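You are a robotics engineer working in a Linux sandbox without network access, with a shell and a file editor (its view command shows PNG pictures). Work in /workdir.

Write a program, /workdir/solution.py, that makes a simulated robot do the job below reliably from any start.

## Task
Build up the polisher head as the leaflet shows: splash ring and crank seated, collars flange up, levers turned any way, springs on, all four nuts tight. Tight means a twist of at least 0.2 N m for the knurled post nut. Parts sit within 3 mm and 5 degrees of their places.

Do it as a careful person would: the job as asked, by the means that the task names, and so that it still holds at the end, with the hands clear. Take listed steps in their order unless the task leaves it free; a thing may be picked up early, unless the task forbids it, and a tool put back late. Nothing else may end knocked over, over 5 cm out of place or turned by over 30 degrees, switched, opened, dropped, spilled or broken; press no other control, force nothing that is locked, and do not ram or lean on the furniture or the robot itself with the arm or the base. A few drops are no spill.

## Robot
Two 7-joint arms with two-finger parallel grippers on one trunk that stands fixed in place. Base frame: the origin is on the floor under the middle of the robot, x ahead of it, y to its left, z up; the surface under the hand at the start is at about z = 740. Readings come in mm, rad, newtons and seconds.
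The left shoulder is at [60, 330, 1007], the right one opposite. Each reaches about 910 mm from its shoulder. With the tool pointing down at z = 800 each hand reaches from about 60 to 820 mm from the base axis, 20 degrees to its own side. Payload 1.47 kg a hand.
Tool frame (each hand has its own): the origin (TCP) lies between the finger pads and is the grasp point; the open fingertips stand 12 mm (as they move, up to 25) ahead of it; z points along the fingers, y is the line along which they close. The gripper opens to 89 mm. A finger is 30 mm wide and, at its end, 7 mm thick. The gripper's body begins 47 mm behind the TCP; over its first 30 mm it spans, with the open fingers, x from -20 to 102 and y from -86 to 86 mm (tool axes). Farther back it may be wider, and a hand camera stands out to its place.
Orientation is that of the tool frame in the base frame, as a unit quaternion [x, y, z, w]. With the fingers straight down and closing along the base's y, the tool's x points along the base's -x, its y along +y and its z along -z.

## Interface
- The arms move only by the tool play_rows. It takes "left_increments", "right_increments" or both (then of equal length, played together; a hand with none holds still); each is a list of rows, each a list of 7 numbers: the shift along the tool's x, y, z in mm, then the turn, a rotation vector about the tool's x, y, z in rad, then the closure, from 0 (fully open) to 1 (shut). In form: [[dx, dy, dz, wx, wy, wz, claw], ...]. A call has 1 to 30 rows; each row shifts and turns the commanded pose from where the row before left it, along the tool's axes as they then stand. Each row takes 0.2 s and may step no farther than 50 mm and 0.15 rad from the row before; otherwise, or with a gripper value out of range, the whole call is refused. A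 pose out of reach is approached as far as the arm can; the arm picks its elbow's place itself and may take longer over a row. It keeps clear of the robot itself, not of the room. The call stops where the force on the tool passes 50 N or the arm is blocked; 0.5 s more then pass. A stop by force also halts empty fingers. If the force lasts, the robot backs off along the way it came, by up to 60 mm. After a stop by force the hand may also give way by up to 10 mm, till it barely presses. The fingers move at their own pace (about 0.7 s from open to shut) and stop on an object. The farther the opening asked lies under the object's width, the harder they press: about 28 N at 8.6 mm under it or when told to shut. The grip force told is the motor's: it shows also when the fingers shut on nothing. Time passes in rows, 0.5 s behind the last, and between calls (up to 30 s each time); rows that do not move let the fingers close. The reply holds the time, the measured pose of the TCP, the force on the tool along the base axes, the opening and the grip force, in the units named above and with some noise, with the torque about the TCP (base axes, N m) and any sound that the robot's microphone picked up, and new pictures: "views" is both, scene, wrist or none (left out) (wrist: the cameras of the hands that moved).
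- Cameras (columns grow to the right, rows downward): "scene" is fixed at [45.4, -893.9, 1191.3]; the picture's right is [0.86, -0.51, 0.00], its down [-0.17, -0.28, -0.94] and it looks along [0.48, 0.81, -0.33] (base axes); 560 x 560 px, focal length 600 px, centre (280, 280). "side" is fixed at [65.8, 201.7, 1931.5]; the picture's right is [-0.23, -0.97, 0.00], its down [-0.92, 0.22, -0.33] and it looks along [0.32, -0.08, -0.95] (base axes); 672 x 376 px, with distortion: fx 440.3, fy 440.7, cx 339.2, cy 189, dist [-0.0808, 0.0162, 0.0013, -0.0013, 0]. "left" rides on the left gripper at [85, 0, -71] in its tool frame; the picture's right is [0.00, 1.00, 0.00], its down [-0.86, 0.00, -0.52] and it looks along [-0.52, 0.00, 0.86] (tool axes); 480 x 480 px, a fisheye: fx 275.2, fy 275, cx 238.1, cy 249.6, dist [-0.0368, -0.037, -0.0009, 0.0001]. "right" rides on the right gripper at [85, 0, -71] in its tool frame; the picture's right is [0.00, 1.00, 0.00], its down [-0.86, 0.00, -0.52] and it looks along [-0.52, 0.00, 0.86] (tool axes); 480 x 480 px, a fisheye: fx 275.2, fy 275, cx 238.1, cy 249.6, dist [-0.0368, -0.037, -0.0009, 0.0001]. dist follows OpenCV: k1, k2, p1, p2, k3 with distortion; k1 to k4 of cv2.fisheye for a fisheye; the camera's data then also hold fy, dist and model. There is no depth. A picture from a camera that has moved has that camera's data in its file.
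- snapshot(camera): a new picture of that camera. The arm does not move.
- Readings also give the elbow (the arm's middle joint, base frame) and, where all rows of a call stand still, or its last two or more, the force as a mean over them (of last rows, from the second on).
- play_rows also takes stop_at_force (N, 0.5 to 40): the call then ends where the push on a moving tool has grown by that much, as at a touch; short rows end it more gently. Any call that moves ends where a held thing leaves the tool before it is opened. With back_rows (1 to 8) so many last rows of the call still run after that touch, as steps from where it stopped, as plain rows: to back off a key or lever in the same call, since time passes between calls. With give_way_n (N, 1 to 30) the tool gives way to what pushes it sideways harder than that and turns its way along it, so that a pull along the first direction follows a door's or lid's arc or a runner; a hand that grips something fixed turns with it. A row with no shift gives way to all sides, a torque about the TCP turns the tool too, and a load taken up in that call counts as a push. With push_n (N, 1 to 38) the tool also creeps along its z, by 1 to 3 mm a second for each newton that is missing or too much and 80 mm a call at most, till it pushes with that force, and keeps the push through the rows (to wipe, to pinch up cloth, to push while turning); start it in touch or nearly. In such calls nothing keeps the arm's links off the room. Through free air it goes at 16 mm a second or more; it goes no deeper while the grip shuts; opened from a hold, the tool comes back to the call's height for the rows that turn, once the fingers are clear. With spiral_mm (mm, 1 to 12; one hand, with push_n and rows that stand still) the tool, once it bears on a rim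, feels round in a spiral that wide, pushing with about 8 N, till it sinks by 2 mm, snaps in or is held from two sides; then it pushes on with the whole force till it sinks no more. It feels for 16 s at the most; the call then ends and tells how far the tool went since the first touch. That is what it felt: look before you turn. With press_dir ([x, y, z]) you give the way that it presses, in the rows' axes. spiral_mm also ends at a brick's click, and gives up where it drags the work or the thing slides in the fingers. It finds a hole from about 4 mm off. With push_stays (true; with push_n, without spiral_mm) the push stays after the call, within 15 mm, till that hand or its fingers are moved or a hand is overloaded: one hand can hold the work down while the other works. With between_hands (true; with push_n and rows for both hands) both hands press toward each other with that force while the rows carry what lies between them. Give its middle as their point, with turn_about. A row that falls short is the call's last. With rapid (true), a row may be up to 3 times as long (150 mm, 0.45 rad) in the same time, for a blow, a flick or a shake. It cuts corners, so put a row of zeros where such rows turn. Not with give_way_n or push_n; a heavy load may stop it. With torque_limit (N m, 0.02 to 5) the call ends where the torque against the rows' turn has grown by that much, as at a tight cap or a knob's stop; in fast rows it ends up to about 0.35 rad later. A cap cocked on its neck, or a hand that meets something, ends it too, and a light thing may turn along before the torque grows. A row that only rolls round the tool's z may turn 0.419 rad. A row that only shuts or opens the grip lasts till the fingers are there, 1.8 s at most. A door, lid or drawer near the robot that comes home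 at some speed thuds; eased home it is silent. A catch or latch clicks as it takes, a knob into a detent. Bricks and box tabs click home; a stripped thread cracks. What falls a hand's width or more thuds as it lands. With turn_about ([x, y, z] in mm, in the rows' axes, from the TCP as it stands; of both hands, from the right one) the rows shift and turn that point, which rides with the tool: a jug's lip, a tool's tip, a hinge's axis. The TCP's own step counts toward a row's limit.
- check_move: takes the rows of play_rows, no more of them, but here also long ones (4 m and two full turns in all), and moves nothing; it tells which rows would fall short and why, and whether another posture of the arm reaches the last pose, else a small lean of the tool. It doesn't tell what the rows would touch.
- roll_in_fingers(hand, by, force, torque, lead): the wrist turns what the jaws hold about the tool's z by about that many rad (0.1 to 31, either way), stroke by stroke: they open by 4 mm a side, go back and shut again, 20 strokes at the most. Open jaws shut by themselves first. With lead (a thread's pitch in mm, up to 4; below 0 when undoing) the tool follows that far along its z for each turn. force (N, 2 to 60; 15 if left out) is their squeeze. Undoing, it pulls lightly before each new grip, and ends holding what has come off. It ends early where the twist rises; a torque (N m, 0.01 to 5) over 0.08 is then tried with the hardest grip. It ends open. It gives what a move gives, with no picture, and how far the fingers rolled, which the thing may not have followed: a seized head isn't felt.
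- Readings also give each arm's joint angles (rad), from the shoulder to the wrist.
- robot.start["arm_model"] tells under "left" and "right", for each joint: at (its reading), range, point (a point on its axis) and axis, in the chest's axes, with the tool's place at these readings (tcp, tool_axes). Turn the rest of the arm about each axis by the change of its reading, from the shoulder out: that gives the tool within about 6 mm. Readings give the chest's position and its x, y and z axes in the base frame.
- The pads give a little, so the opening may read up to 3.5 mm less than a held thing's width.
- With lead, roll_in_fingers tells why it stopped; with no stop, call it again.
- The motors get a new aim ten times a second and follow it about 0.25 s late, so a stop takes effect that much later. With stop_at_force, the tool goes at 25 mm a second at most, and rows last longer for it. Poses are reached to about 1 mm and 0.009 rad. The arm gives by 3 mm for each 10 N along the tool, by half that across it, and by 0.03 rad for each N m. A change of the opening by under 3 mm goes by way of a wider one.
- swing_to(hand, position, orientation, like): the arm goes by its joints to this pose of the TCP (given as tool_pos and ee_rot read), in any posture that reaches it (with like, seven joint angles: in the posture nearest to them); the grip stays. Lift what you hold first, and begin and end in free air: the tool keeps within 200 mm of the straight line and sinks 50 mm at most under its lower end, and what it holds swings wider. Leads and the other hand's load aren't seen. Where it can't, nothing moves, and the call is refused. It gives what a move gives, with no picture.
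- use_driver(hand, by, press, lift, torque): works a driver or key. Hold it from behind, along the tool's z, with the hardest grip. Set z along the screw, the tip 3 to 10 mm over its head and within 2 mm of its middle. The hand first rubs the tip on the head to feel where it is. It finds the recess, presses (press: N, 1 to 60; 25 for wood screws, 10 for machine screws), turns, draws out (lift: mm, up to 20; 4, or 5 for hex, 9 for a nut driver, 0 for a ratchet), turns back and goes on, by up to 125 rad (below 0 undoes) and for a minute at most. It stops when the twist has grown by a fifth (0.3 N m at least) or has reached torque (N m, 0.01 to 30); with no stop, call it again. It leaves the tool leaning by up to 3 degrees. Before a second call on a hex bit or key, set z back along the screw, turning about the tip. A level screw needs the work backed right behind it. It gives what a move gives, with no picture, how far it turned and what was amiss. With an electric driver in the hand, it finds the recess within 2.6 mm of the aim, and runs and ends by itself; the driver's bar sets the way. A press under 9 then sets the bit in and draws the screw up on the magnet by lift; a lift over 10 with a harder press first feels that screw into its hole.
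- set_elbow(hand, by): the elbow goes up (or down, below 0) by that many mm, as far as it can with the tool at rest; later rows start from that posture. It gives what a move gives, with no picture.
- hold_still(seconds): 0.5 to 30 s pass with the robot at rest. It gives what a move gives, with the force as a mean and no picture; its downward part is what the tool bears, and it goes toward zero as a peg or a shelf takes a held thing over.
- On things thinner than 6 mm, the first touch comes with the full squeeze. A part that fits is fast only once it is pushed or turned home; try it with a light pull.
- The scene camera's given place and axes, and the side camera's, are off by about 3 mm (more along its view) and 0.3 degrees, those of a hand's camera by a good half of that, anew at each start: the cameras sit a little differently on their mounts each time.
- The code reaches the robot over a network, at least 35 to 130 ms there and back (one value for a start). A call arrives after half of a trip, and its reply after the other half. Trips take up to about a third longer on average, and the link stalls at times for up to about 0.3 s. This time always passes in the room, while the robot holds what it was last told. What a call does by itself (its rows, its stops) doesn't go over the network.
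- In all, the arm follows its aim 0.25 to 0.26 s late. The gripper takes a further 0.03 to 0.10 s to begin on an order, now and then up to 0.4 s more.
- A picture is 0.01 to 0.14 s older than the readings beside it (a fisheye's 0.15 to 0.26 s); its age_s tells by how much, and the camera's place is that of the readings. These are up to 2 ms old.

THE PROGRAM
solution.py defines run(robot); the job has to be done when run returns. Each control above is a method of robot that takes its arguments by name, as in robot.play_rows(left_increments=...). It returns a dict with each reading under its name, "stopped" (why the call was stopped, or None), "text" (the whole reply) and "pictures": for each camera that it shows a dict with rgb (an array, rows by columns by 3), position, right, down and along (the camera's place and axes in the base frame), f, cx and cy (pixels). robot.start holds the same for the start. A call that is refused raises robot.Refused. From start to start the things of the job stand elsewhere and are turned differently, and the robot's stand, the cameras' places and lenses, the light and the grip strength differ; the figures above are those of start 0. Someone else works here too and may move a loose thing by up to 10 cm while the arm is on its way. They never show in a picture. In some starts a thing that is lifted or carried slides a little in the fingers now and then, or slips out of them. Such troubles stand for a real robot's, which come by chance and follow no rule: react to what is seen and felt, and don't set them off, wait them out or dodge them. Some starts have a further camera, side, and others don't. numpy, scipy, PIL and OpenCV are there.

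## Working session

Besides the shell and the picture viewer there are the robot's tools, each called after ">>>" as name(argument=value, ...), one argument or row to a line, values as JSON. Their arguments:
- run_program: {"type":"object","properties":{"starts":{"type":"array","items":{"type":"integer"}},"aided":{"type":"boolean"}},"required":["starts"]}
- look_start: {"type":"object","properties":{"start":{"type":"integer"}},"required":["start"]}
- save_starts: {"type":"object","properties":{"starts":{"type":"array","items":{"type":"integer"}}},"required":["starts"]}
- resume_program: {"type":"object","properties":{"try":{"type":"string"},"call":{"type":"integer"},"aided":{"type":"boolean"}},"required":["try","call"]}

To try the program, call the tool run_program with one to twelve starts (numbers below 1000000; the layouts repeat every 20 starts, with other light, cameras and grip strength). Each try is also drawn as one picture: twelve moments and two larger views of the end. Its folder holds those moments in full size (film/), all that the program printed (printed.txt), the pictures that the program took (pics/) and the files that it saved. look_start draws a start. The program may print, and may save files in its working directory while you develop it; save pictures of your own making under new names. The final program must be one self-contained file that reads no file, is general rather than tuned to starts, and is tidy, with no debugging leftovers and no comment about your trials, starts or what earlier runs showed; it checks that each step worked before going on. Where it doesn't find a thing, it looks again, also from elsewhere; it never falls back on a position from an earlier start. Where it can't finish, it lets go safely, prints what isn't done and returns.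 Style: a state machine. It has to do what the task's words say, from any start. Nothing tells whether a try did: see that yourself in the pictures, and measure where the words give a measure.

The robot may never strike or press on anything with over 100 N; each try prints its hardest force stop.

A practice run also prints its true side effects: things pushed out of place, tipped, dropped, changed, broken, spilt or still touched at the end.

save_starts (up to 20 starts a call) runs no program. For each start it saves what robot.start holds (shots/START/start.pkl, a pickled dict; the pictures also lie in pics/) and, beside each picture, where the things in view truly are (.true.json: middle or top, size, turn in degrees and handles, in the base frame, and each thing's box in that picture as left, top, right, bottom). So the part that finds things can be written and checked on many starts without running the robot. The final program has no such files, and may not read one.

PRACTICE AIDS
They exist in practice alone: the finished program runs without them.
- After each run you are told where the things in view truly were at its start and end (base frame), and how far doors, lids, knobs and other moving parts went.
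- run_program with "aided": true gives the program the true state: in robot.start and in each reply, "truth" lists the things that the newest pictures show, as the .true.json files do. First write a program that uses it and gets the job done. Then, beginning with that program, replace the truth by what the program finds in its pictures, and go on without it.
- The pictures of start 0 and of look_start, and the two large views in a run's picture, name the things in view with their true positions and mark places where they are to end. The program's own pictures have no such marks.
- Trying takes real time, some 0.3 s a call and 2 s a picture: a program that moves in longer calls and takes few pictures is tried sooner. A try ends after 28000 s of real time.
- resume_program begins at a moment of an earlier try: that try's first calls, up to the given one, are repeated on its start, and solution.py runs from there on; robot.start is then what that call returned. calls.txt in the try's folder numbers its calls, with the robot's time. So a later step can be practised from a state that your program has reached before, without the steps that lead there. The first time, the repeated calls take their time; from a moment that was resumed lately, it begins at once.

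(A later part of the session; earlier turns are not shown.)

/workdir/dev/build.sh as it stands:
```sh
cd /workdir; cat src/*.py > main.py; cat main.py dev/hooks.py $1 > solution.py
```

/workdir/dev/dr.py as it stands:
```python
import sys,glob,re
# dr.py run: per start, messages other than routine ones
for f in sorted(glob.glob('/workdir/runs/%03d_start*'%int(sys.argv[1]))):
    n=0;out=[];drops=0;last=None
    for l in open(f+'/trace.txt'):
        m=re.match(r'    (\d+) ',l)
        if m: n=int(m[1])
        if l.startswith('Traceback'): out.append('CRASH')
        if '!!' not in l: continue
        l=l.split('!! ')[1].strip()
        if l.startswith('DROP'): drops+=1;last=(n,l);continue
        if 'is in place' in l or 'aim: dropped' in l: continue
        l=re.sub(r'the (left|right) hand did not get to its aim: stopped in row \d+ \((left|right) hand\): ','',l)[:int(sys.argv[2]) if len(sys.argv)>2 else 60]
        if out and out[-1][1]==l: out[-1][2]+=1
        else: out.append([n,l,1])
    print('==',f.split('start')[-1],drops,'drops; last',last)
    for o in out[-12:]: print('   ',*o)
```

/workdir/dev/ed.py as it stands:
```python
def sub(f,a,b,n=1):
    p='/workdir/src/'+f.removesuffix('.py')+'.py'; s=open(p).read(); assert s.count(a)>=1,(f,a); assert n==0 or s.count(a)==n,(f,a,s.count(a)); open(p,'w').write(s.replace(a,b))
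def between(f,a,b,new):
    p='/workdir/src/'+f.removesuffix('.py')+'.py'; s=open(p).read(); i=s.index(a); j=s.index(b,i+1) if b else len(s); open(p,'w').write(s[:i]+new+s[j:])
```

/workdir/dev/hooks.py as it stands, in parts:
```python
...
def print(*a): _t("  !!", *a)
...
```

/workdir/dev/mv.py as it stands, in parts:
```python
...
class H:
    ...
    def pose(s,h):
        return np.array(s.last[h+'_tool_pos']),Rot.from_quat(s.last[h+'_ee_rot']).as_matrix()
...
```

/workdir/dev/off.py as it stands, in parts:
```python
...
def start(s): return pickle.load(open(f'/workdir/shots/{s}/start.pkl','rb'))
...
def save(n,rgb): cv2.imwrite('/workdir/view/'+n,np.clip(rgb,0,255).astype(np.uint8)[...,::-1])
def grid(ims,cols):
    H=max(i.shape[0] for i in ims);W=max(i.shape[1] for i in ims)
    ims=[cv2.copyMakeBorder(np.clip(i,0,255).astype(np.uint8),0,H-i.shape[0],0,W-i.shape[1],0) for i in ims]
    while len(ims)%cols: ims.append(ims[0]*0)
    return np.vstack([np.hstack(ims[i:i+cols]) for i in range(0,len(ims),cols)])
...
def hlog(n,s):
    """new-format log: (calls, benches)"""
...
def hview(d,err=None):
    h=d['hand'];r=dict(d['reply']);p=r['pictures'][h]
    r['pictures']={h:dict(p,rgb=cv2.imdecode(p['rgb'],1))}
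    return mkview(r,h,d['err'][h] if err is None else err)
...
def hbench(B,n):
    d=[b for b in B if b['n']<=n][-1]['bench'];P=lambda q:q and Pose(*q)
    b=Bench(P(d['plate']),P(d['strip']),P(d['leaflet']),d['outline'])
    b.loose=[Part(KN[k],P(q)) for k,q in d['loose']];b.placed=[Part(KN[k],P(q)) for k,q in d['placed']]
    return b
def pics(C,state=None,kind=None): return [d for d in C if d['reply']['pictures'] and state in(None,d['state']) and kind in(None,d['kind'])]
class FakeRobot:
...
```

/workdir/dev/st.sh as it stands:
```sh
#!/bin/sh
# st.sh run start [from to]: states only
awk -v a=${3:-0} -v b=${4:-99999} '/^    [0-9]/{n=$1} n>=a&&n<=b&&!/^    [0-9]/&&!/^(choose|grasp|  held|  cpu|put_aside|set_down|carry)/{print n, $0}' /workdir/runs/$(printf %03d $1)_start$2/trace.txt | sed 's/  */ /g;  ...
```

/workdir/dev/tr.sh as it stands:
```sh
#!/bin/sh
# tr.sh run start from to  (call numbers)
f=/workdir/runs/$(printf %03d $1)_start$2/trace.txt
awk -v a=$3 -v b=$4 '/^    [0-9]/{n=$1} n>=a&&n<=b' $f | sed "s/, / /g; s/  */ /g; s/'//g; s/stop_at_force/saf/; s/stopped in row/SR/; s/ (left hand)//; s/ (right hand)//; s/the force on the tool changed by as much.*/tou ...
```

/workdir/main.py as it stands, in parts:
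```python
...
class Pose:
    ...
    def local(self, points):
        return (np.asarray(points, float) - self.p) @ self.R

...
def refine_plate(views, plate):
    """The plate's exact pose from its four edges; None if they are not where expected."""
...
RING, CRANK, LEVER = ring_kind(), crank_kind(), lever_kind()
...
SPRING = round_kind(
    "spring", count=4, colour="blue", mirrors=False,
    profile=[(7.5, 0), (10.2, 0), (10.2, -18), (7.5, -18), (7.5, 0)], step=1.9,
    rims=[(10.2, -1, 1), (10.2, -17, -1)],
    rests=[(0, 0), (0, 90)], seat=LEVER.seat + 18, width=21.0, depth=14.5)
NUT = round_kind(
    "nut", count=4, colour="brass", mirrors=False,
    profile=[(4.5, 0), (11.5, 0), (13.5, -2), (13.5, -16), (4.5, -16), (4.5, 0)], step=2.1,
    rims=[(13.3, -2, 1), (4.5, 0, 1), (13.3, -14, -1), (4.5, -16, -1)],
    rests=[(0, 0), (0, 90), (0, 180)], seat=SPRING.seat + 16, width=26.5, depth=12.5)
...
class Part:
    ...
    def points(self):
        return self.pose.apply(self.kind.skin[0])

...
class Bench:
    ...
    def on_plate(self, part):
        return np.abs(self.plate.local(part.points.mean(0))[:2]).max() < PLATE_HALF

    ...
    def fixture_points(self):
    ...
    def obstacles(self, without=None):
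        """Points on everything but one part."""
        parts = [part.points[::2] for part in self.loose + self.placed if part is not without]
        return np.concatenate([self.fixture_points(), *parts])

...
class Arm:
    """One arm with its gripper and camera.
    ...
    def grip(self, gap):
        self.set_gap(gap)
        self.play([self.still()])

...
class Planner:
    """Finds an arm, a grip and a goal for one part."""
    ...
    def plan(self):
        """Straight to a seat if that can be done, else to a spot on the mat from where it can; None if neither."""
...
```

>>> run_program(
  starts=[201,204,205,207,209,211,216,217],
)

```text
start 201: the program ran to its end; ended at 2215 s after 857 calls; force stops 0; side effects: none; picture: runs/032_start201/film.png
truly, at the start (base frame, mm): splash ring middle [590.0, 277.0, 748.0], turned -92.0 degrees; orbit crank middle [418.0, 444.0, 753.0], turned 144.0 degrees; post collar middle [402.0, 341.0, 755.0], turned -157.0 degrees; loose clamp lever middle [691.0, -248.0, 751.0], turned 25.0 degrees; pressure spring middle [369.0, -219.0, 749.0], turned 88.0 degrees; post collar middle [597.0, 475.0, 755.0], turned 34.0 degrees; loose clamp lever middle [352.0, -36.0, 751.0], turned -81.0 degrees; pressure spring middle [354.0, -117.0, 749.0], turned 60.0 degrees; post collar middle [372.0, 219.0, 755.0], turned -5.0 degrees; loose clamp lever middle [486.0, -414.0, 751.0], turned 21.0 degrees; pressure spring middle [681.0, -28.0, 749.0], turned 16.0 degrees; post collar middle [464.0, 267.0, 755.0], turned -85.0 degrees; loose clamp lever middle [498.0, -311.0, 751.0], turned 155.0 degrees; pressure spring middle [453.0, -235.0, 749.0], turned -108.0 degrees; knurled post nut middle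 [375.0, -411.0, 748.0], turned 61.0 degrees; knurled post nut middle [368.0, 90.0, 748.0], turned -79.0 degrees
truly, at the end (base frame, mm): splash ring middle [522.0, 20.0, 794.0], turned -121.0 degrees; orbit crank middle [522.0, 20.0, 805.0], turned -91.0 degrees; post collar middle [428.0, -74.0, 801.0], turned 147.0 degrees; loose clamp lever middle [602.0, -65.0, 828.0], turned 135.0 degrees; pressure spring middle [615.0, -74.0, 844.0], turned 77.0 degrees; post collar middle [616.0, -74.0, 801.0], turned -34.0 degrees; loose clamp lever middle [437.0, -60.0, 828.0], turned 45.0 degrees; pressure spring middle [616.0, 113.0, 844.0], turned 92.0 degrees; post collar middle [428.0, 114.0, 801.0], turned -19.0 degrees; loose clamp lever middle [609.0, 99.0, 828.0], turned -130.0 degrees; pressure spring middle [429.0, 114.0, 844.0], turned -2.0 degrees; post collar middle [616.0, 113.0, 801.0], turned -99.0 degrees; loose clamp lever middle [442.0, 105.0, 828.0], turned -45.0 degrees; pressure spring middle [428.0, -74.0, 844.0], turned -96.0 degrees; knurled post nut middle [428.0, 114.0, 868.0], turned -59.0 degrees; knurled post nut middle [428.0, -74.0, 868.0], turned -179.0 degrees

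start 204: the program ran to its end; ended at 1231 s after 503 calls; force stops 0; side effects: none; picture: runs/032_start204/film.png
truly, at the start (base frame, mm): splash ring middle [699.0, 220.0, 748.0], turned -66.0 degrees; orbit crank middle [640.0, 453.0, 753.0], turned -51.0 degrees; post collar middle [369.0, 19.0, 755.0], turned -98.0 degrees; loose clamp lever middle [675.0, -356.0, 751.0], turned 38.0 degrees; pressure spring middle [415.0, -216.0, 749.0], turned 109.0 degrees; post collar middle [386.0, 128.0, 755.0], turned -103.0 degrees; loose clamp lever middle [647.0, -225.0, 751.0], turned 70.0 degrees; pressure spring middle [392.0, -468.0, 749.0], turned -19.0 degrees; post collar middle [390.0, 335.0, 755.0], turned -2.0 degrees; loose clamp lever middle [594.0, -515.0, 751.0], turned 61.0 degrees; pressure spring middle [684.0, -512.0, 749.0], turned -40.0 degrees; post collar middle [490.0, 210.0, 755.0], turned -27.0 degrees; loose clamp lever middle [385.0, -352.0, 751.0], turned -102.0 degrees; pressure spring middle [494.0, -231.0, 749.0], turned 122.0 degrees; knurled post nut middle [372.0, -220.0, 748.0], turned -174.0 degrees; knurled post nut middle [365.0, -114.0, 748.0], turned -6.0 degrees
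truly, at the end (base frame, mm): splash ring middle [523.0, -30.0, 794.0], turned -20.0 degrees; orbit crank middle [522.0, -30.0, 805.0], turned -88.0 degrees; post collar middle [616.0, 64.0, 801.0], turned -91.0 degrees; loose clamp lever middle [608.0, 50.0, 828.0], turned -134.0 degrees; pressure spring middle [589.0, -31.0, 800.0], turned 92.0 degrees; post collar middle [428.0, 64.0, 801.0], turned -103.0 degrees; loose clamp lever middle [602.0, -115.0, 828.0], turned 133.0 degrees; pressure spring middle [429.0, 64.0, 844.0], turned 93.0 degrees; post collar middle [428.0, -124.0, 801.0], turned -47.0 degrees; loose clamp lever middle [437.0, -110.0, 828.0], turned 44.0 degrees; pressure spring middle [616.0, 64.0, 844.0], turned 101.0 degrees; post collar middle [616.0, -124.0, 801.0], turned -102.0 degrees; loose clamp lever middle [442.0, 55.0, 828.0], turned -45.0 degrees; pressure spring middle [616.0, -124.0, 844.0], turned 135.0 degrees; knurled post nut middle [372.0, -220.0, 748.0], turned -174.0 degrees; knurled post nut middle [365.0, -114.0, 748.0], turned -6.0 degrees

start 205: the program ran to its end; ended at 1448 s after 581 calls; force stops 0; side effects: none; picture: runs/032_start205/film.png
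truly, at the start (base frame, mm): splash ring middle [630.0, 217.0, 748.0], turned 162.0 degrees; orbit crank middle [325.0, 469.0, 753.0], turned 155.0 degrees; post collar middle [331.0, 203.0, 755.0], turned -155.0 degrees; loose clamp lever middle [543.0, -259.0, 751.0], turned 170.0 degrees; pressure spring middle [596.0, 71.0, 749.0], turned 80.0 degrees; post collar middle [243.0, 179.0, 755.0], turned 54.0 degrees; loose clamp lever middle [558.0, -341.0, 751.0], turned 60.0 degrees; pressure spring middle [607.0, -164.0, 749.0], turned -78.0 degrees; post collar middle [370.0, 342.0, 755.0], turned -153.0 degrees; loose clamp lever middle [237.0, -401.0, 751.0], turned -92.0 degrees; pressure spring middle [344.0, -233.0, 749.0], turned 148.0 degrees; post collar middle [346.0, 130.0, 755.0], turned -88.0 degrees; loose clamp lever middle [362.0, -397.0, 751.0], turned -152.0 degrees; pressure spring middle [344.0, -462.0, 749.0], turned 57.0 degrees; knurled post nut middle [269.0, 112.0, 748.0], turned -122.0 degrees; knurled post nut middle [249.0, 20.0, 748.0], turned 111.0 degrees
truly, at the end (base frame, mm): splash ring middle [423.0, -30.0, 794.0], turned 119.0 degrees; orbit crank middle [422.0, -30.0, 805.0], turned -88.0 degrees; post collar middle [328.0, -124.0, 801.0], turned 180.0 degrees; loose clamp lever middle [502.0, -115.0, 828.0], turned 135.0 degrees; pressure spring middle [153.0, -44.0, 56.0], turned 63.0 degrees; post collar middle [328.0, 64.0, 801.0], turned 162.0 degrees; loose clamp lever middle [507.0, 50.0, 828.0], turned -134.0 degrees; pressure spring middle [329.0, -124.0, 844.0], turned -52.0 degrees; post collar middle [516.0, -124.0, 801.0], turned 162.0 degrees; loose clamp lever middle [342.0, 55.0, 828.0], turned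 -46.0 degrees; pressure spring middle [516.0, 63.0, 844.0], turned 164.0 degrees; post collar middle [516.0, 64.0, 801.0], turned -112.0 degrees; loose clamp lever middle [334.0, -108.0, 828.0], turned 58.0 degrees; pressure spring middle [516.0, -124.0, 844.0], turned 104.0 degrees; knurled post nut middle [269.0, 112.0, 748.0], turned -122.0 degrees; knurled post nut middle [249.0, 20.0, 748.0], turned 111.0 degrees

start 207: the program ran to its end; ended at 1395 s after 606 calls; force stops 0; side effects: none; picture: runs/032_start207/film.png
truly, at the start (base frame, mm): splash ring middle [557.0, 240.0, 748.0], turned -8.0 degrees; orbit crank middle [537.0, 403.0, 753.0], turned -112.0 degrees; post collar middle [354.0, 277.0, 755.0], turned 129.0 degrees; loose clamp lever middle [334.0, -284.0, 751.0], turned 136.0 degrees; pressure spring middle [268.0, -284.0, 749.0], turned -100.0 degrees; post collar middle [270.0, 286.0, 755.0], turned -88.0 degrees; loose clamp lever middle [347.0, -513.0, 751.0], turned 75.0 degrees; pressure spring middle [277.0, -82.0, 749.0], turned 176.0 degrees; post collar middle [286.0, 353.0, 755.0], turned 138.0 degrees; loose clamp lever middle [521.0, -263.0, 757.0], turned 3.0 degrees; pressure spring middle [599.0, -273.0, 749.0], turned 141.0 degrees; post collar middle [246.0, 464.0, 755.0], turned 67.0 degrees; loose clamp lever middle [575.0, -405.0, 751.0], turned 147.0 degrees; pressure spring middle [386.0, -182.0, 749.0], turned -29.0 degrees; knurled post nut middle [245.0, -217.0, 748.0], turned 98.0 degrees; knurled post nut middle [332.0, -180.0, 748.0], turned -122.0 degrees
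truly, at the end (base frame, mm): splash ring middle [422.0, -29.0, 794.0], turned -52.0 degrees; orbit crank middle [422.0, -30.0, 805.0], turned -86.0 degrees; post collar middle [328.0, -124.0, 801.0], turned 85.0 degrees; loose clamp lever middle [341.0, 55.0, 828.0], turned -45.0 degrees; pressure spring middle [515.0, 64.0, 844.0], turned -71.0 degrees; post collar middle [515.0, 65.0, 801.0], turned -101.0 degrees; loose clamp lever middle [502.0, -114.0, 828.0], turned 134.0 degrees; pressure spring middle [328.0, 64.0, 844.0], turned 175.0 degrees; post collar middle [328.0, 64.0, 801.0], turned 83.0 degrees; loose clamp lever middle [333.0, -108.0, 828.0], turned 59.0 degrees; pressure spring middle [328.0, -123.0, 844.0], turned 172.0 degrees; post collar middle [516.0, -124.0, 801.0], turned -8.0 degrees; loose clamp lever middle [507.0, 50.0, 828.0], turned -134.0 degrees; pressure spring middle [515.0, -123.0, 844.0], turned 3.0 degrees; knurled post nut middle [515.0, 65.0, 868.0], turned -57.0 degrees; knurled post nut middle [328.0, -124.0, 868.0], turned 162.0 degrees

start 209: the program ran to its end; ended at 1098 s after 326 calls; force stops 0; side effects: none; picture: runs/032_start209/film.png
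truly, at the start (base frame, mm): splash ring middle [573.0, 252.0, 748.0], turned -80.0 degrees; orbit crank middle [417.0, 427.0, 753.0], turned -29.0 degrees; post collar middle [420.0, -202.0, 755.0], turned -47.0 degrees; loose clamp lever middle [466.0, -336.0, 751.0], turned 45.0 degrees; pressure spring middle [340.0, -288.0, 749.0], turned -98.0 degrees; post collar middle [290.0, -48.0, 755.0], turned -92.0 degrees; loose clamp lever middle [420.0, -471.0, 751.0], turned 122.0 degrees; pressure spring middle [696.0, -317.0, 749.0], turned -35.0 degrees; post collar middle [333.0, 407.0, 755.0], turned 60.0 degrees; loose clamp lever middle [737.0, -442.0, 751.0], turned -115.0 degrees; pressure spring middle [304.0, -430.0, 749.0], turned -41.0 degrees; post collar middle [368.0, 188.0, 755.0], turned -128.0 degrees; loose clamp lever middle [652.0, -437.0, 751.0], turned 85.0 degrees; pressure spring middle [359.0, -213.0, 749.0], turned 100.0 degrees; knurled post nut middle [666.0, -152.0, 748.0], turned -154.0 degrees; knurled post nut middle [417.0, -570.0, 748.0], turned 27.0 degrees
truly, at the end (base frame, mm): splash ring middle [472.0, -31.0, 794.0], turned -126.0 degrees; orbit crank middle [472.0, -30.0, 805.0], turned -92.0 degrees; post collar middle [378.0, 64.0, 801.0], turned -7.0 degrees; loose clamp lever middle [544.0, -155.0, 751.0], turned 8.0 degrees; pressure spring middle [340.0, -288.0, 749.0], turned -98.0 degrees; post collar middle [378.0, -124.0, 801.0], turned -107.0 degrees; loose clamp lever middle [392.0, 55.0, 828.0], turned -45.0 degrees; pressure spring middle [696.0, -317.0, 749.0], turned -35.0 degrees; post collar middle [566.0, 64.0, 801.0], turned 15.0 degrees; loose clamp lever middle [550.0, -120.0, 828.0],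 turned 152.0 degrees; pressure spring middle [304.0, -430.0, 749.0], turned -41.0 degrees; post collar middle [566.0, -124.0, 801.0], turned -143.0 degrees; loose clamp lever middle [557.0, 50.0, 828.0], turned -136.0 degrees; pressure spring middle [359.0, -213.0, 749.0], turned 100.0 degrees; knurled post nut middle [666.0, -152.0, 748.0], turned -154.0 degrees; knurled post nut middle [417.0, -570.0, 748.0], turned 27.0 degrees

start 211: the program ran to its end; ended at 941 s after 461 calls; force stops 0; side effects: none; picture: runs/032_start211/film.png
truly, at the start (base frame, mm): splash ring middle [532.0, 322.0, 748.0], turned 101.0 degrees; orbit crank middle [546.0, 535.0, 753.0], turned -160.0 degrees; post collar middle [381.0, 395.0, 755.0], turned 27.0 degrees; loose clamp lever middle [399.0, -255.0, 751.0], turned -13.0 degrees; pressure spring middle [603.0, -85.0, 749.0], turned 92.0 degrees; post collar middle [375.0, 494.0, 755.0], turned 10.0 degrees; loose clamp lever middle [539.0, -234.0, 763.0], turned 175.0 degrees; pressure spring middle [296.0, -151.0, 749.0], turned -173.0 degrees; post collar middle [470.0, 527.0, 755.0], turned -91.0 degrees; loose clamp lever middle [492.0, -443.0, 751.0], turned -75.0 degrees; pressure spring middle [474.0, -76.0, 749.0], turned 178.0 degrees; post collar middle [295.0, 241.0, 755.0], turned -33.0 degrees; loose clamp lever middle [679.0, -347.0, 751.0], turned -141.0 degrees; pressure spring middle [287.0, 21.0, 749.0], turned -12.0 degrees; knurled post nut middle [421.0, -433.0, 748.0], turned -18.0 degrees; knurled post nut middle [393.0, -312.0, 748.0], turned -115.0 degrees
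truly, at the end (base frame, mm): splash ring middle [472.0, 69.0, 794.0], turned 71.0 degrees; orbit crank middle [472.0, 70.0, 805.0], turned -90.0 degrees; post collar middle [566.0, -24.0, 801.0], turned -19.0 degrees; loose clamp lever middle [552.0, -15.0, 828.0], turned 134.0 degrees; pressure spring middle [378.0, -23.0, 844.0], turned 81.0 degrees; post collar middle [378.0, 164.0, 801.0], turned -55.0 degrees; loose clamp lever middle [392.0, 155.0, 828.0], turned -47.0 degrees; pressure spring middle [566.0, 163.0, 844.0], turned -71.0 degrees; post collar middle [378.0, -24.0, 801.0], turned -165.0 degrees; loose clamp lever middle [557.0, 150.0, 828.0], turned -134.0 degrees; pressure spring middle [378.0, 164.0, 844.0], turned -153.0 degrees; post collar middle [566.0, 164.0, 801.0], turned -39.0 degrees; loose clamp lever middle [391.0, -13.0, 828.0], turned 30.0 degrees; pressure spring middle [566.0, -24.0, 844.0], turned -43.0 degrees; knurled post nut middle [378.0, -24.0, 868.0], turned 12.0 degrees; knurled post nut middle [378.0, 164.0, 868.0], turned -84.0 degrees

start 216: the program ran to its end; ended at 1570 s after 608 calls; force stops 0; side effects: none; picture: runs/032_start216/film.png
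truly, at the start (base frame, mm): splash ring middle [602.0, 266.0, 748.0], turned -91.0 degrees; orbit crank middle [677.0, 430.0, 753.0], turned -102.0 degrees; post collar middle [448.0, 267.0, 755.0], turned -40.0 degrees; loose clamp lever middle [356.0, -231.0, 751.0], turned -162.0 degrees; pressure spring middle [299.0, 29.0, 749.0], turned -180.0 degrees; post collar middle [308.0, -45.0, 755.0], turned 153.0 degrees; loose clamp lever middle [658.0, -268.0, 751.0], turned -120.0 degrees; pressure spring middle [647.0, -109.0, 749.0], turned 2.0 degrees; post collar middle [334.0, 194.0, 755.0], turned 113.0 degrees; loose clamp lever middle [466.0, -156.0, 751.0], turned 44.0 degrees; pressure spring middle [424.0, -468.0, 749.0], turned -27.0 degrees; post collar middle [536.0, 397.0, 755.0], turned -89.0 degrees; loose clamp lever middle [563.0, -488.0, 751.0], turned 131.0 degrees; pressure spring middle [327.0, -406.0, 749.0], turned -79.0 degrees; knurled post nut middle [349.0, -338.0, 748.0], turned -153.0 degrees; knurled post nut middle [289.0, -149.0, 748.0], turned 159.0 degrees
truly, at the end (base frame, mm): splash ring middle [472.0, 19.0, 794.0], turned -120.0 degrees; orbit crank middle [472.0, 20.0, 805.0], turned -92.0 degrees; post collar middle [378.0, 114.0, 801.0], turned -61.0 degrees; loose clamp lever middle [383.0, -58.0, 828.0], turned 61.0 degrees; pressure spring middle [378.0, -74.0, 845.0], turned -155.0 degrees; post collar middle [566.0, 114.0, 801.0], turned -171.0 degrees; loose clamp lever middle [392.0, 106.0, 828.0], turned -43.0 degrees; pressure spring middle [378.0, 114.0, 844.0], turned -141.0 degrees; post collar middle [378.0, -74.0, 801.0], turned 80.0 degrees; loose clamp lever middle [558.0, 100.0, 828.0],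 turned -133.0 degrees; pressure spring middle [565.0, 114.0, 844.0], turned 33.0 degrees; post collar middle [566.0, -74.0, 801.0], turned -141.0 degrees; loose clamp lever middle [552.0, -65.0, 828.0], turned 135.0 degrees; pressure spring middle [565.0, -74.0, 844.0], turned -32.0 degrees; knurled post nut middle [378.0, -74.0, 868.0], turned -146.0 degrees; knurled post nut middle [378.0, 114.0, 868.0], turned 170.0 degrees

start 217: the program ran to its end; ended at 1285 s after 610 calls; force stops 0; side effects: none; picture: runs/032_start217/film.png
truly, at the start (base frame, mm): splash ring middle [513.0, 338.0, 748.0], turned -16.0 degrees; orbit crank middle [278.0, 562.0, 753.0], turned 63.0 degrees; post collar middle [347.0, 386.0, 755.0], turned 120.0 degrees; loose clamp lever middle [583.0, -215.0, 751.0], turned 100.0 degrees; pressure spring middle [594.0, -93.0, 749.0], turned -70.0 degrees; post collar middle [293.0, 287.0, 755.0], turned -39.0 degrees; loose clamp lever middle [670.0, -263.0, 751.0], turned 68.0 degrees; pressure spring middle [430.0, -226.0, 749.0], turned 55.0 degrees; post collar middle [254.0, 429.0, 755.0], turned -176.0 degrees; loose clamp lever middle [397.0, -310.0, 751.0], turned -91.0 degrees; pressure spring middle [295.0, -76.0, 749.0], turned -47.0 degrees; post collar middle [256.0, 213.0, 755.0], turned -123.0 degrees; loose clamp lever middle [344.0, -397.0, 751.0], turned -87.0 degrees; pressure spring middle [350.0, -201.0, 749.0], turned -88.0 degrees; knurled post nut middle [417.0, -163.0, 748.0], turned -75.0 degrees; knurled post nut middle [427.0, -104.0, 748.0], turned 28.0 degrees
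truly, at the end (base frame, mm): splash ring middle [422.0, 70.0, 794.0], turned -46.0 degrees; orbit crank middle [422.0, 70.0, 805.0], turned -93.0 degrees; post collar middle [328.0, -24.0, 801.0], turned 140.0 degrees; loose clamp lever middle [502.0, -15.0, 828.0], turned 134.0 degrees; pressure spring middle [329.0, -24.0, 845.0], turned -100.0 degrees; post collar middle [516.0, -24.0, 801.0], turned -69.0 degrees; loose clamp lever middle [342.0, 155.0, 828.0], turned -46.0 degrees; pressure spring middle [515.0, -24.0, 844.0], turned 72.0 degrees; post collar middle [328.0, 164.0, 801.0], turned 124.0 degrees; loose clamp lever middle [508.0, 149.0, 828.0], turned -129.0 degrees; pressure spring middle [328.0, 163.0, 844.0], turned -28.0 degrees; post collar middle [515.0, 164.0, 801.0], turned -110.0 degrees; loose clamp lever middle [342.0, -16.0, 828.0], turned 17.0 degrees; pressure spring middle [515.0, 164.0, 844.0], turned -56.0 degrees; knurled post nut middle [516.0, -24.0, 868.0], turned 128.0 degrees; knurled post nut middle [328.0, -24.0, 868.0], turned -130.0 degrees
```

```bash
cd /workdir; python3 dev/dr.py 32 70; cat > dev/t51.py <<'EOF'
from off import *
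import collections
out=[]
for f in sorted(glob.glob('/workdir/runs/0[23][0-9]_start*')):
    n=int(f.split('/')[-1][:3]);s=int(f.split('start')[-1])
    g=glob.glob(f+'/*.txt')
    if n==32 and s==207: print(g, glob.glob(f+'/*'))
EOF
cd dev; python3 t51.py
```

```text
== 201 5 drops; last (618, 'DROP nut [-80.4  -3.5   0. ]')
    660 pull_nut: the nut is upside down 1
    678 carry: the held thing left the tool; the commanded pose is now the mea 1
    721 pull_nut: the nut is upside down 1
    857 not done: 1 x nut to put on 1
== 204 3 drops; last (332, 'DROP spring [47.  2.  0.]')
    22 carry: the held thing left the tool; the commanded pose is now the mea 2
    365 grasp: the fingers met something on the way to a spring 7
    503 not done: 1 x spring to put on, 4 x nut to put on 1
== 205 6 drops; last (485, 'DROP spring [-130.9  -56.6    0. ]')
    132 grasp: the held thing left the tool; the commanded pose is now the mea 1
    147 grasp: the fingers closed to 0.2 mm, not on a collar 1
    581 not done: 1 x spring to put on, 4 x nut to put on 1
== 207 4 drops; last (508, 'DROP nut [-40.6 130.8   0. ]')
    209 a lever is not where it seemed to be 1
    358 no way was found to pick up a spring 1
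    606 the polisher head is built up 1
== 209 4 drops; last (281, 'DROP lever [  44.6 -131.8    0. ]')
    13 measure_plate: the plate is not where it seemed to be 1
    160 grasp: the held thing left the tool; the commanded pose is now the mea 1
    169 a lever is not where it seemed to be 2
    288 no way was found to pick up a lever 12
    326 not done: 1 x lever to put on, 4 x spring to put on, 4 x nut to put on 1
== 211 4 drops; last (398, 'DROP nut [-134.1   20.9    0. ]')
    85 a collar is not where it seemed to be 1
    213 grasp: the lever slipped 1
    461 the polisher head is built up 1
== 216 4 drops; last (477, 'DROP spring [-130.    81.6    0. ]')
    44 a collar is not where it was 1
    148 a lever is not where it was 1
    231 grasp: the held thing left the tool; the commanded pose is now the mea 1
    240 no way was found to pick up a lever 4
    313 grasp: the fingers met something on the way to a spring 2
    608 the polisher head is built up 1
== 217 6 drops; last (468, 'DROP nut [-12.1  77.1   0. ]')
    38 carry: the held thing left the tool; the commanded pose is now the mea 1
    548 pull_nut: the nut is upside down 1
    609 the polisher head is built up 1
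['/workdir/runs/032_start207/calls.txt', '/workdir/runs/032_start207/trace.txt', '/workdir/runs/032_start207/printed.txt'] ['/workdir/runs/032_start207/film', '/workdir/runs/032_start207/calls.txt', '/workdir/runs/032_start207/solution.py', '/workdir/runs/032_start207/trace.txt', '/workdir/runs/032_start207/printed.txt', '/workdir/runs/032_start207/pics', '/workdir/runs/032_start207/log.pkl', '/workdir/runs/032_start207/film.png']
```

```bash
cd /workdir; sh dev/tr.sh 32 209 0 18 130 | grep -v "^ [0-9]"; echo; sh dev/tr.sh 32 204 356 365 150;  sh dev/tr.sh 32 204 366 503 150 | grep -B0 "touch" | cut -c1-90; echo; sh dev/st.sh 32 201 721 857 100 | head -24; cat > dev/t51.py <<'EOF'
from off import *
import collections
out=[]
for f in sorted(glob.glob('/workdir/runs/0[23][0-9]_start*')):
    n=int(f.split('/')[-1][:3]);s=int(f.split('start')[-1])
    if n not in (22,23,24,25): continue
    try: C,B=hlog(n,s)
    except Exception: continue
    T=[t for c in C[-200:] for t in c['reply'].get('truth',[]) if 'crank' in t['name'] and abs(t['centre'][2]-805)<2]
    if T: out.append(T[-1]['yaw'])
print(sorted(collections.Counter(out).items()))
EOF
cd dev; python3 t51.py
```

```text
survey 0s 
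 plate [471.97 -30.57 786.0] -0.13 [array([0.9 0.4 1.3]) array([-1.6 1.2 -1.8])] [1 1 4 4 4 4]
 cpu 4.8
measure_plate 23s 
 !! measure_plate: the plate is not where it seemed to be
recover 40s 
choose 43s 
approach 43s splash ring [572.9 252.3 756. ] tilt 0 yaw 0 f0.0

 356 818s r n6 [711.4 -144.2 930.9] F [-0.5 0.7 -0.3] Tz -0.02 g 88.8 j1 0.7 j0.1 PIC 
 357 820s r n7 [572.5 -31.1 974.7] F [0.4 -0.1 -0.2] Tz -0.02 g 88.8 j1 1.2 j0.2 PIC 
 358 823s r n14 [522.9 -80.2 977.8] F [0.0 0.5 -0.9] Tz 0.0 g 88.8 j1 1.6 j1.6 PIC 
 cpu 3.1
search_plate 823s spring [ 415.2 -216.6 758. ] tilt 0 yaw 0 f1.0
 359 829s r n25 [522.0 -29.5 950.1] F [-0.5 0.1 0.5] Tz 0.0 g 88.8 j1 1.3 j-1.2 PIC 
 360 833s r n14 [524.1 -29.8 949.8] F [0.6 0.1 -0.6] Tz 0.0 g 88.8 j1 1.5 j0.2 PIC 
 361 836s r n14 [522.8 -30.6 950.0] F [-0.1 -0.1 -0.4] Tz -0.02 g 88.8 j1 1.6 j1.7 PIC 
 cpu 3.1
approach 836s spring [599.3 -30.9 800.2] tilt 89 yaw 93 f1.0
 363 847s r n16 [602.1 -31.1 859.7] F [-0.6 -0.3 0.1] Tz 0.02 g 28.8 j1 0.9 j0.1 PIC 
 plan right MAT [509.6 147.8 764.9] tilt 24 open 29.0 square False
 cpu 3.4
grasp 847s spring [599.3 -30.9 800.2] tilt 89 yaw 93 f1.0
 364 848s r n2 [602.5 -30.4 859.9] F [-0.8 -0.5 0.1] Tz 0.02 g 28.8 j1 0.9 j0.1 
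 365 850s r n9 {saf: 6.0} [595.3 -31.1 829.4] F [0.5 0.5 0.9] Tz 0.01 g 28.8 j1 1.0 j0.1 SR 9: touch
 !! grasp: the fingers met something on the way to a spring
recover 850s spring [599.3 -30.9 800.2] tilt 89 yaw 93 f1.0
 379 883s r n9 {saf: 6.0} [595.9 -31.4 829.3] F [-0.9 -0.4 0.7] Tz -0.01 g 29.0 j1 0.9 j0.
--
 393 916s r n9 {saf: 6.0} [595.3 -32.2 829.1] F [-0.7 0.3 1.0] Tz 0.01 g 28.7 j1 0.9 j0.1 
--
 407 949s r n9 {saf: 6.0} [596.7 -30.2 829.3] F [-0.3 -0.3 2.3] Tz 0.01 g 28.9 j1 0.9 j0.2
--
 445 1066s r n9 {saf: 6.0} [594.6 -30.6 829.3] F [-0.8 0.1 1.7] Tz -0.02 g 28.9 j1 0.4 j0.
--
 459 1102s r n9 {saf: 6.0} [596.2 -31.2 829.2] F [0.2 0.2 0.3] Tz 0.0 g 29.6 j1 0.3 j0.5 S
--
 495 1218s r n9 {saf: 6.0} [596.1 -32.4 829.3] F [-0.2 -0.5 1.3] Tz 0.0 g 28.7 j1 0.4 j0.5

721 !! pull_nut: the nut is upside down
721 recover 1813s nut [ 433.4 -196.4 756 ] tilt 0 yaw 0 f0.0
730 inspect 1831s nut [ 434.5 -204.1 740 ] tilt 180 yaw 50 f0.5
732 approach 1835s nut [ 433.6 -202.6 740 ] tilt 180 yaw 180 f0.5
734 plan right MAT [ 438 -208.2 752.1] tilt 106 open 39.5 square False
743 inspect 1864s nut [ 438.2 -210.6 751.6] tilt 110 yaw -158 f1.0
745 approach 1868s nut [ 432.8 -207.6 753.5] tilt 90 yaw -44 f1.0
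747 plan right MAT [ 435.9 -205.7 760.2] tilt 34 open 39.5 square False
756 inspect 1893s nut [ 435 -206.1 756 ] tilt 0 yaw 140 f1.5
758 approach 1897s nut [ 425.5 -199.1 756 ] tilt 0 yaw 0 f1.5
760 plan right seat [428.3 -73.1 869 ] tilt 0 open 39.5 square True
765 seat 1910s nut [ 426.3 -199.5 756 ] tilt 0 yaw 0 f1.5
770 let_go 1921s nut [ 426.3 -199.5 762 ] tilt 0 yaw 0 f1.5
776 !! the nut is in place
776 search 1930s 
794 search_plate 1992s 
797 search 2005s 
797 search_plate 2005s 
800 search 2018s 
821 search_plate 2085s 
827 search 2109s 
827 search_plate 2109s 
830 search 2121s 
849 search_plate 2186s 
[(-94.0, 3), (-93.0, 2), (-92.0, 2), (-91.0, 7), (-90.0, 15), (-89.0, 5), (-88.0, 7), (-87.0, 1), (88.0, 1)]
```

```bash
cd /workdir/dev; cat > p7.py <<'EOF'
from ed import *
sub('e_bench','''        parts = [part.points[::2] for part in self.loose + self.placed if part is not without]
        return np.concatenate([self.fixture_points(), *parts])''','''        parts = [part for part in self.loose + self.placed if part is not without]
        return np.concatenate([self.fixture_points(), *(part.points[::1 if part.kind is RING else 2] for part in parts)])''')
sub('e_bench','''        parts = [part for part in self.loose + self.placed if part is not without]
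        return np.concatenate([self.fixture_points(), *(part.points[::1 if part.kind is RING else 2] for part in parts)])''','''        parts = [part for part in self.loose + self.placed if part is not without]
        clouds = [part.points[::1 if part.kind is RING else 2] for part in parts]   # closer than a finger is thick
        return np.concatenate([self.fixture_points(), *clouds])''')
EOF
python3 p7.py; cd ..; sh dev/build.sh; cd dev; cat > t52.py <<'EOF'
from off import *
import main
R=FakeRobot(start(8)); R.check_move=lambda **k:{'text':''}
arms=[Arm(R,'right'),Arm(R,'left')]
for n,s,k,kind in ((32,204,372,SPRING),(31,192,503,NUT)):
    C,B=hlog(n,s); b=hbench(B,k)
    p=[p for p in b.loose if p.kind is kind and b.on_plate(p)][0]
    pl=Planner(b,arms,p,lambda a:None).plan()
    t=pl and p.pose@pl.grip.pose
    print(s,pl and (pl.arm.name,pl.seats,pl.opening,b.plate.local(t.p),t.R[:,1],t.R[:,2]))
for n in (22,23,24,25):
  for f in glob.glob('/workdir/runs/%03d_start*'%n):
    s=int(f.split('start')[-1]); C,B=hlog(n,s)
    T=[t for c in C[-200:] for t in c['reply'].get('truth',[]) if 'crank' in t['name'] and abs(t['centre'][2]-805)<2]
    if T and T[-1]['yaw']>0: print('crank',n,s)
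fe=main.fit_edges; sh=[]
def fe2(*a,**k):
    x,s=fe(*a,**k); sh.append(round(s,2)); return x,s
main.fit_edges=fe2
for n in (28,32):
  for f in sorted(glob.glob('/workdir/runs/%03d_start*'%n)):
    s=int(f.split('start')[-1]); C,B=hlog(n,s); V=[hview(c) for c in pics(C,'measure_plate')]
    refine_plate(V,hbench(B,B[0]['n']).plate)
    if s==209: ims=[v.rgb[:400,20:460] for v in V]
print(sh)
C,B=hlog(32,201); P=[c for c in pics(C) if c['n']>=618]
ims+= [hview(c).rgb[:400,20:460] for c in [c for c in P if c['n']>=678][:1]+[c for c in P if c['state']=='search_plate'][-2:-1]]
save('a.png',grid(ims,2))
EOF
python3 t52.py;  sh st.sh 32 201 610 721 100 | grep -v "inspect\|approach"
```

```text
204 ('right', False, 34.0, array([62.21, -1.65, 36.39]), array([-0.06,  1.  ,  0.  ]), array([-0.19, -0.01, -0.98]))
192 ('left', True, 39.5, array([-10.03, -58.77,  30.93]), array([-0.88,  0.47,  0.03]), array([-0.02,  0.03, -1.  ]))
crank 22 25
[0.75, 0.7, 0.72, 0.62, 0.75, 0.74, 0.73, 0.88, 0.59, 0.79, 0.74, 0.75, 0.66, 0.73, 0.72, 0.6, 0.5, 0.75, 0.65, 0.73]
610 plan left seat [617.2 114 869 ] tilt 0 open 39.5 square True
618 !! DROP nut [-80.4 -3.5 0 ]
618 !! carry: aim: dropped
618 recover 1556s nut [356.5 97.9 756 ] tilt 0 yaw 0 f1.5
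625 search 1563s nut [356.5 97.9 756 ] tilt 0 yaw 0 f2.5
625 search_plate 1563s nut [356.5 97.9 756 ] tilt 0 yaw 0 f2.5
630 plan left MAT [ 449.2 -155.7 761.5] tilt 24 open 39.5 square False
646 plan left seat [617.2 114 869 ] tilt 0 open 39.5 square True
651 seat 1640s nut [ 439.8 -165.5 756 ] tilt 0 yaw 0 f3.0
658 pull_nut 1651s nut [ 439.8 -165.5 756 ] tilt 0 yaw 0 f3.0
660 !! pull_nut: the nut is upside down
660 recover 1654s nut [ 439.8 -165.5 756 ] tilt 0 yaw 0 f3.0
673 plan right MAT [ 424.8 -158.7 752.1] tilt 106 open 39.5 square False
678 !! carry: the right hand did not get to its aim: stopped in row 13 (right hand): the held thing 
678 recover 1697s nut [ 431.3 -159 740 ] tilt 180 yaw -176 f3.5
685 search 1707s nut [ 431.3 -159 740 ] tilt 180 yaw -176 f4.5
702 search_plate 1762s nut [ 431.3 -159 740 ] tilt 180 yaw -176 f4.5
711 plan right seat [428.3 -73.1 869 ] tilt 0 open 39.5 square True
716 seat 1800s nut [ 433.4 -196.4 756 ] tilt 0 yaw 0 f0.0
719 pull_nut 1810s nut [ 433.4 -196.4 756 ] tilt 0 yaw 0 f0.0
721 !! pull_nut: the nut is upside down
721 recover 1813s nut [ 433.4 -196.4 756 ] tilt 0 yaw 0 f0.0
```

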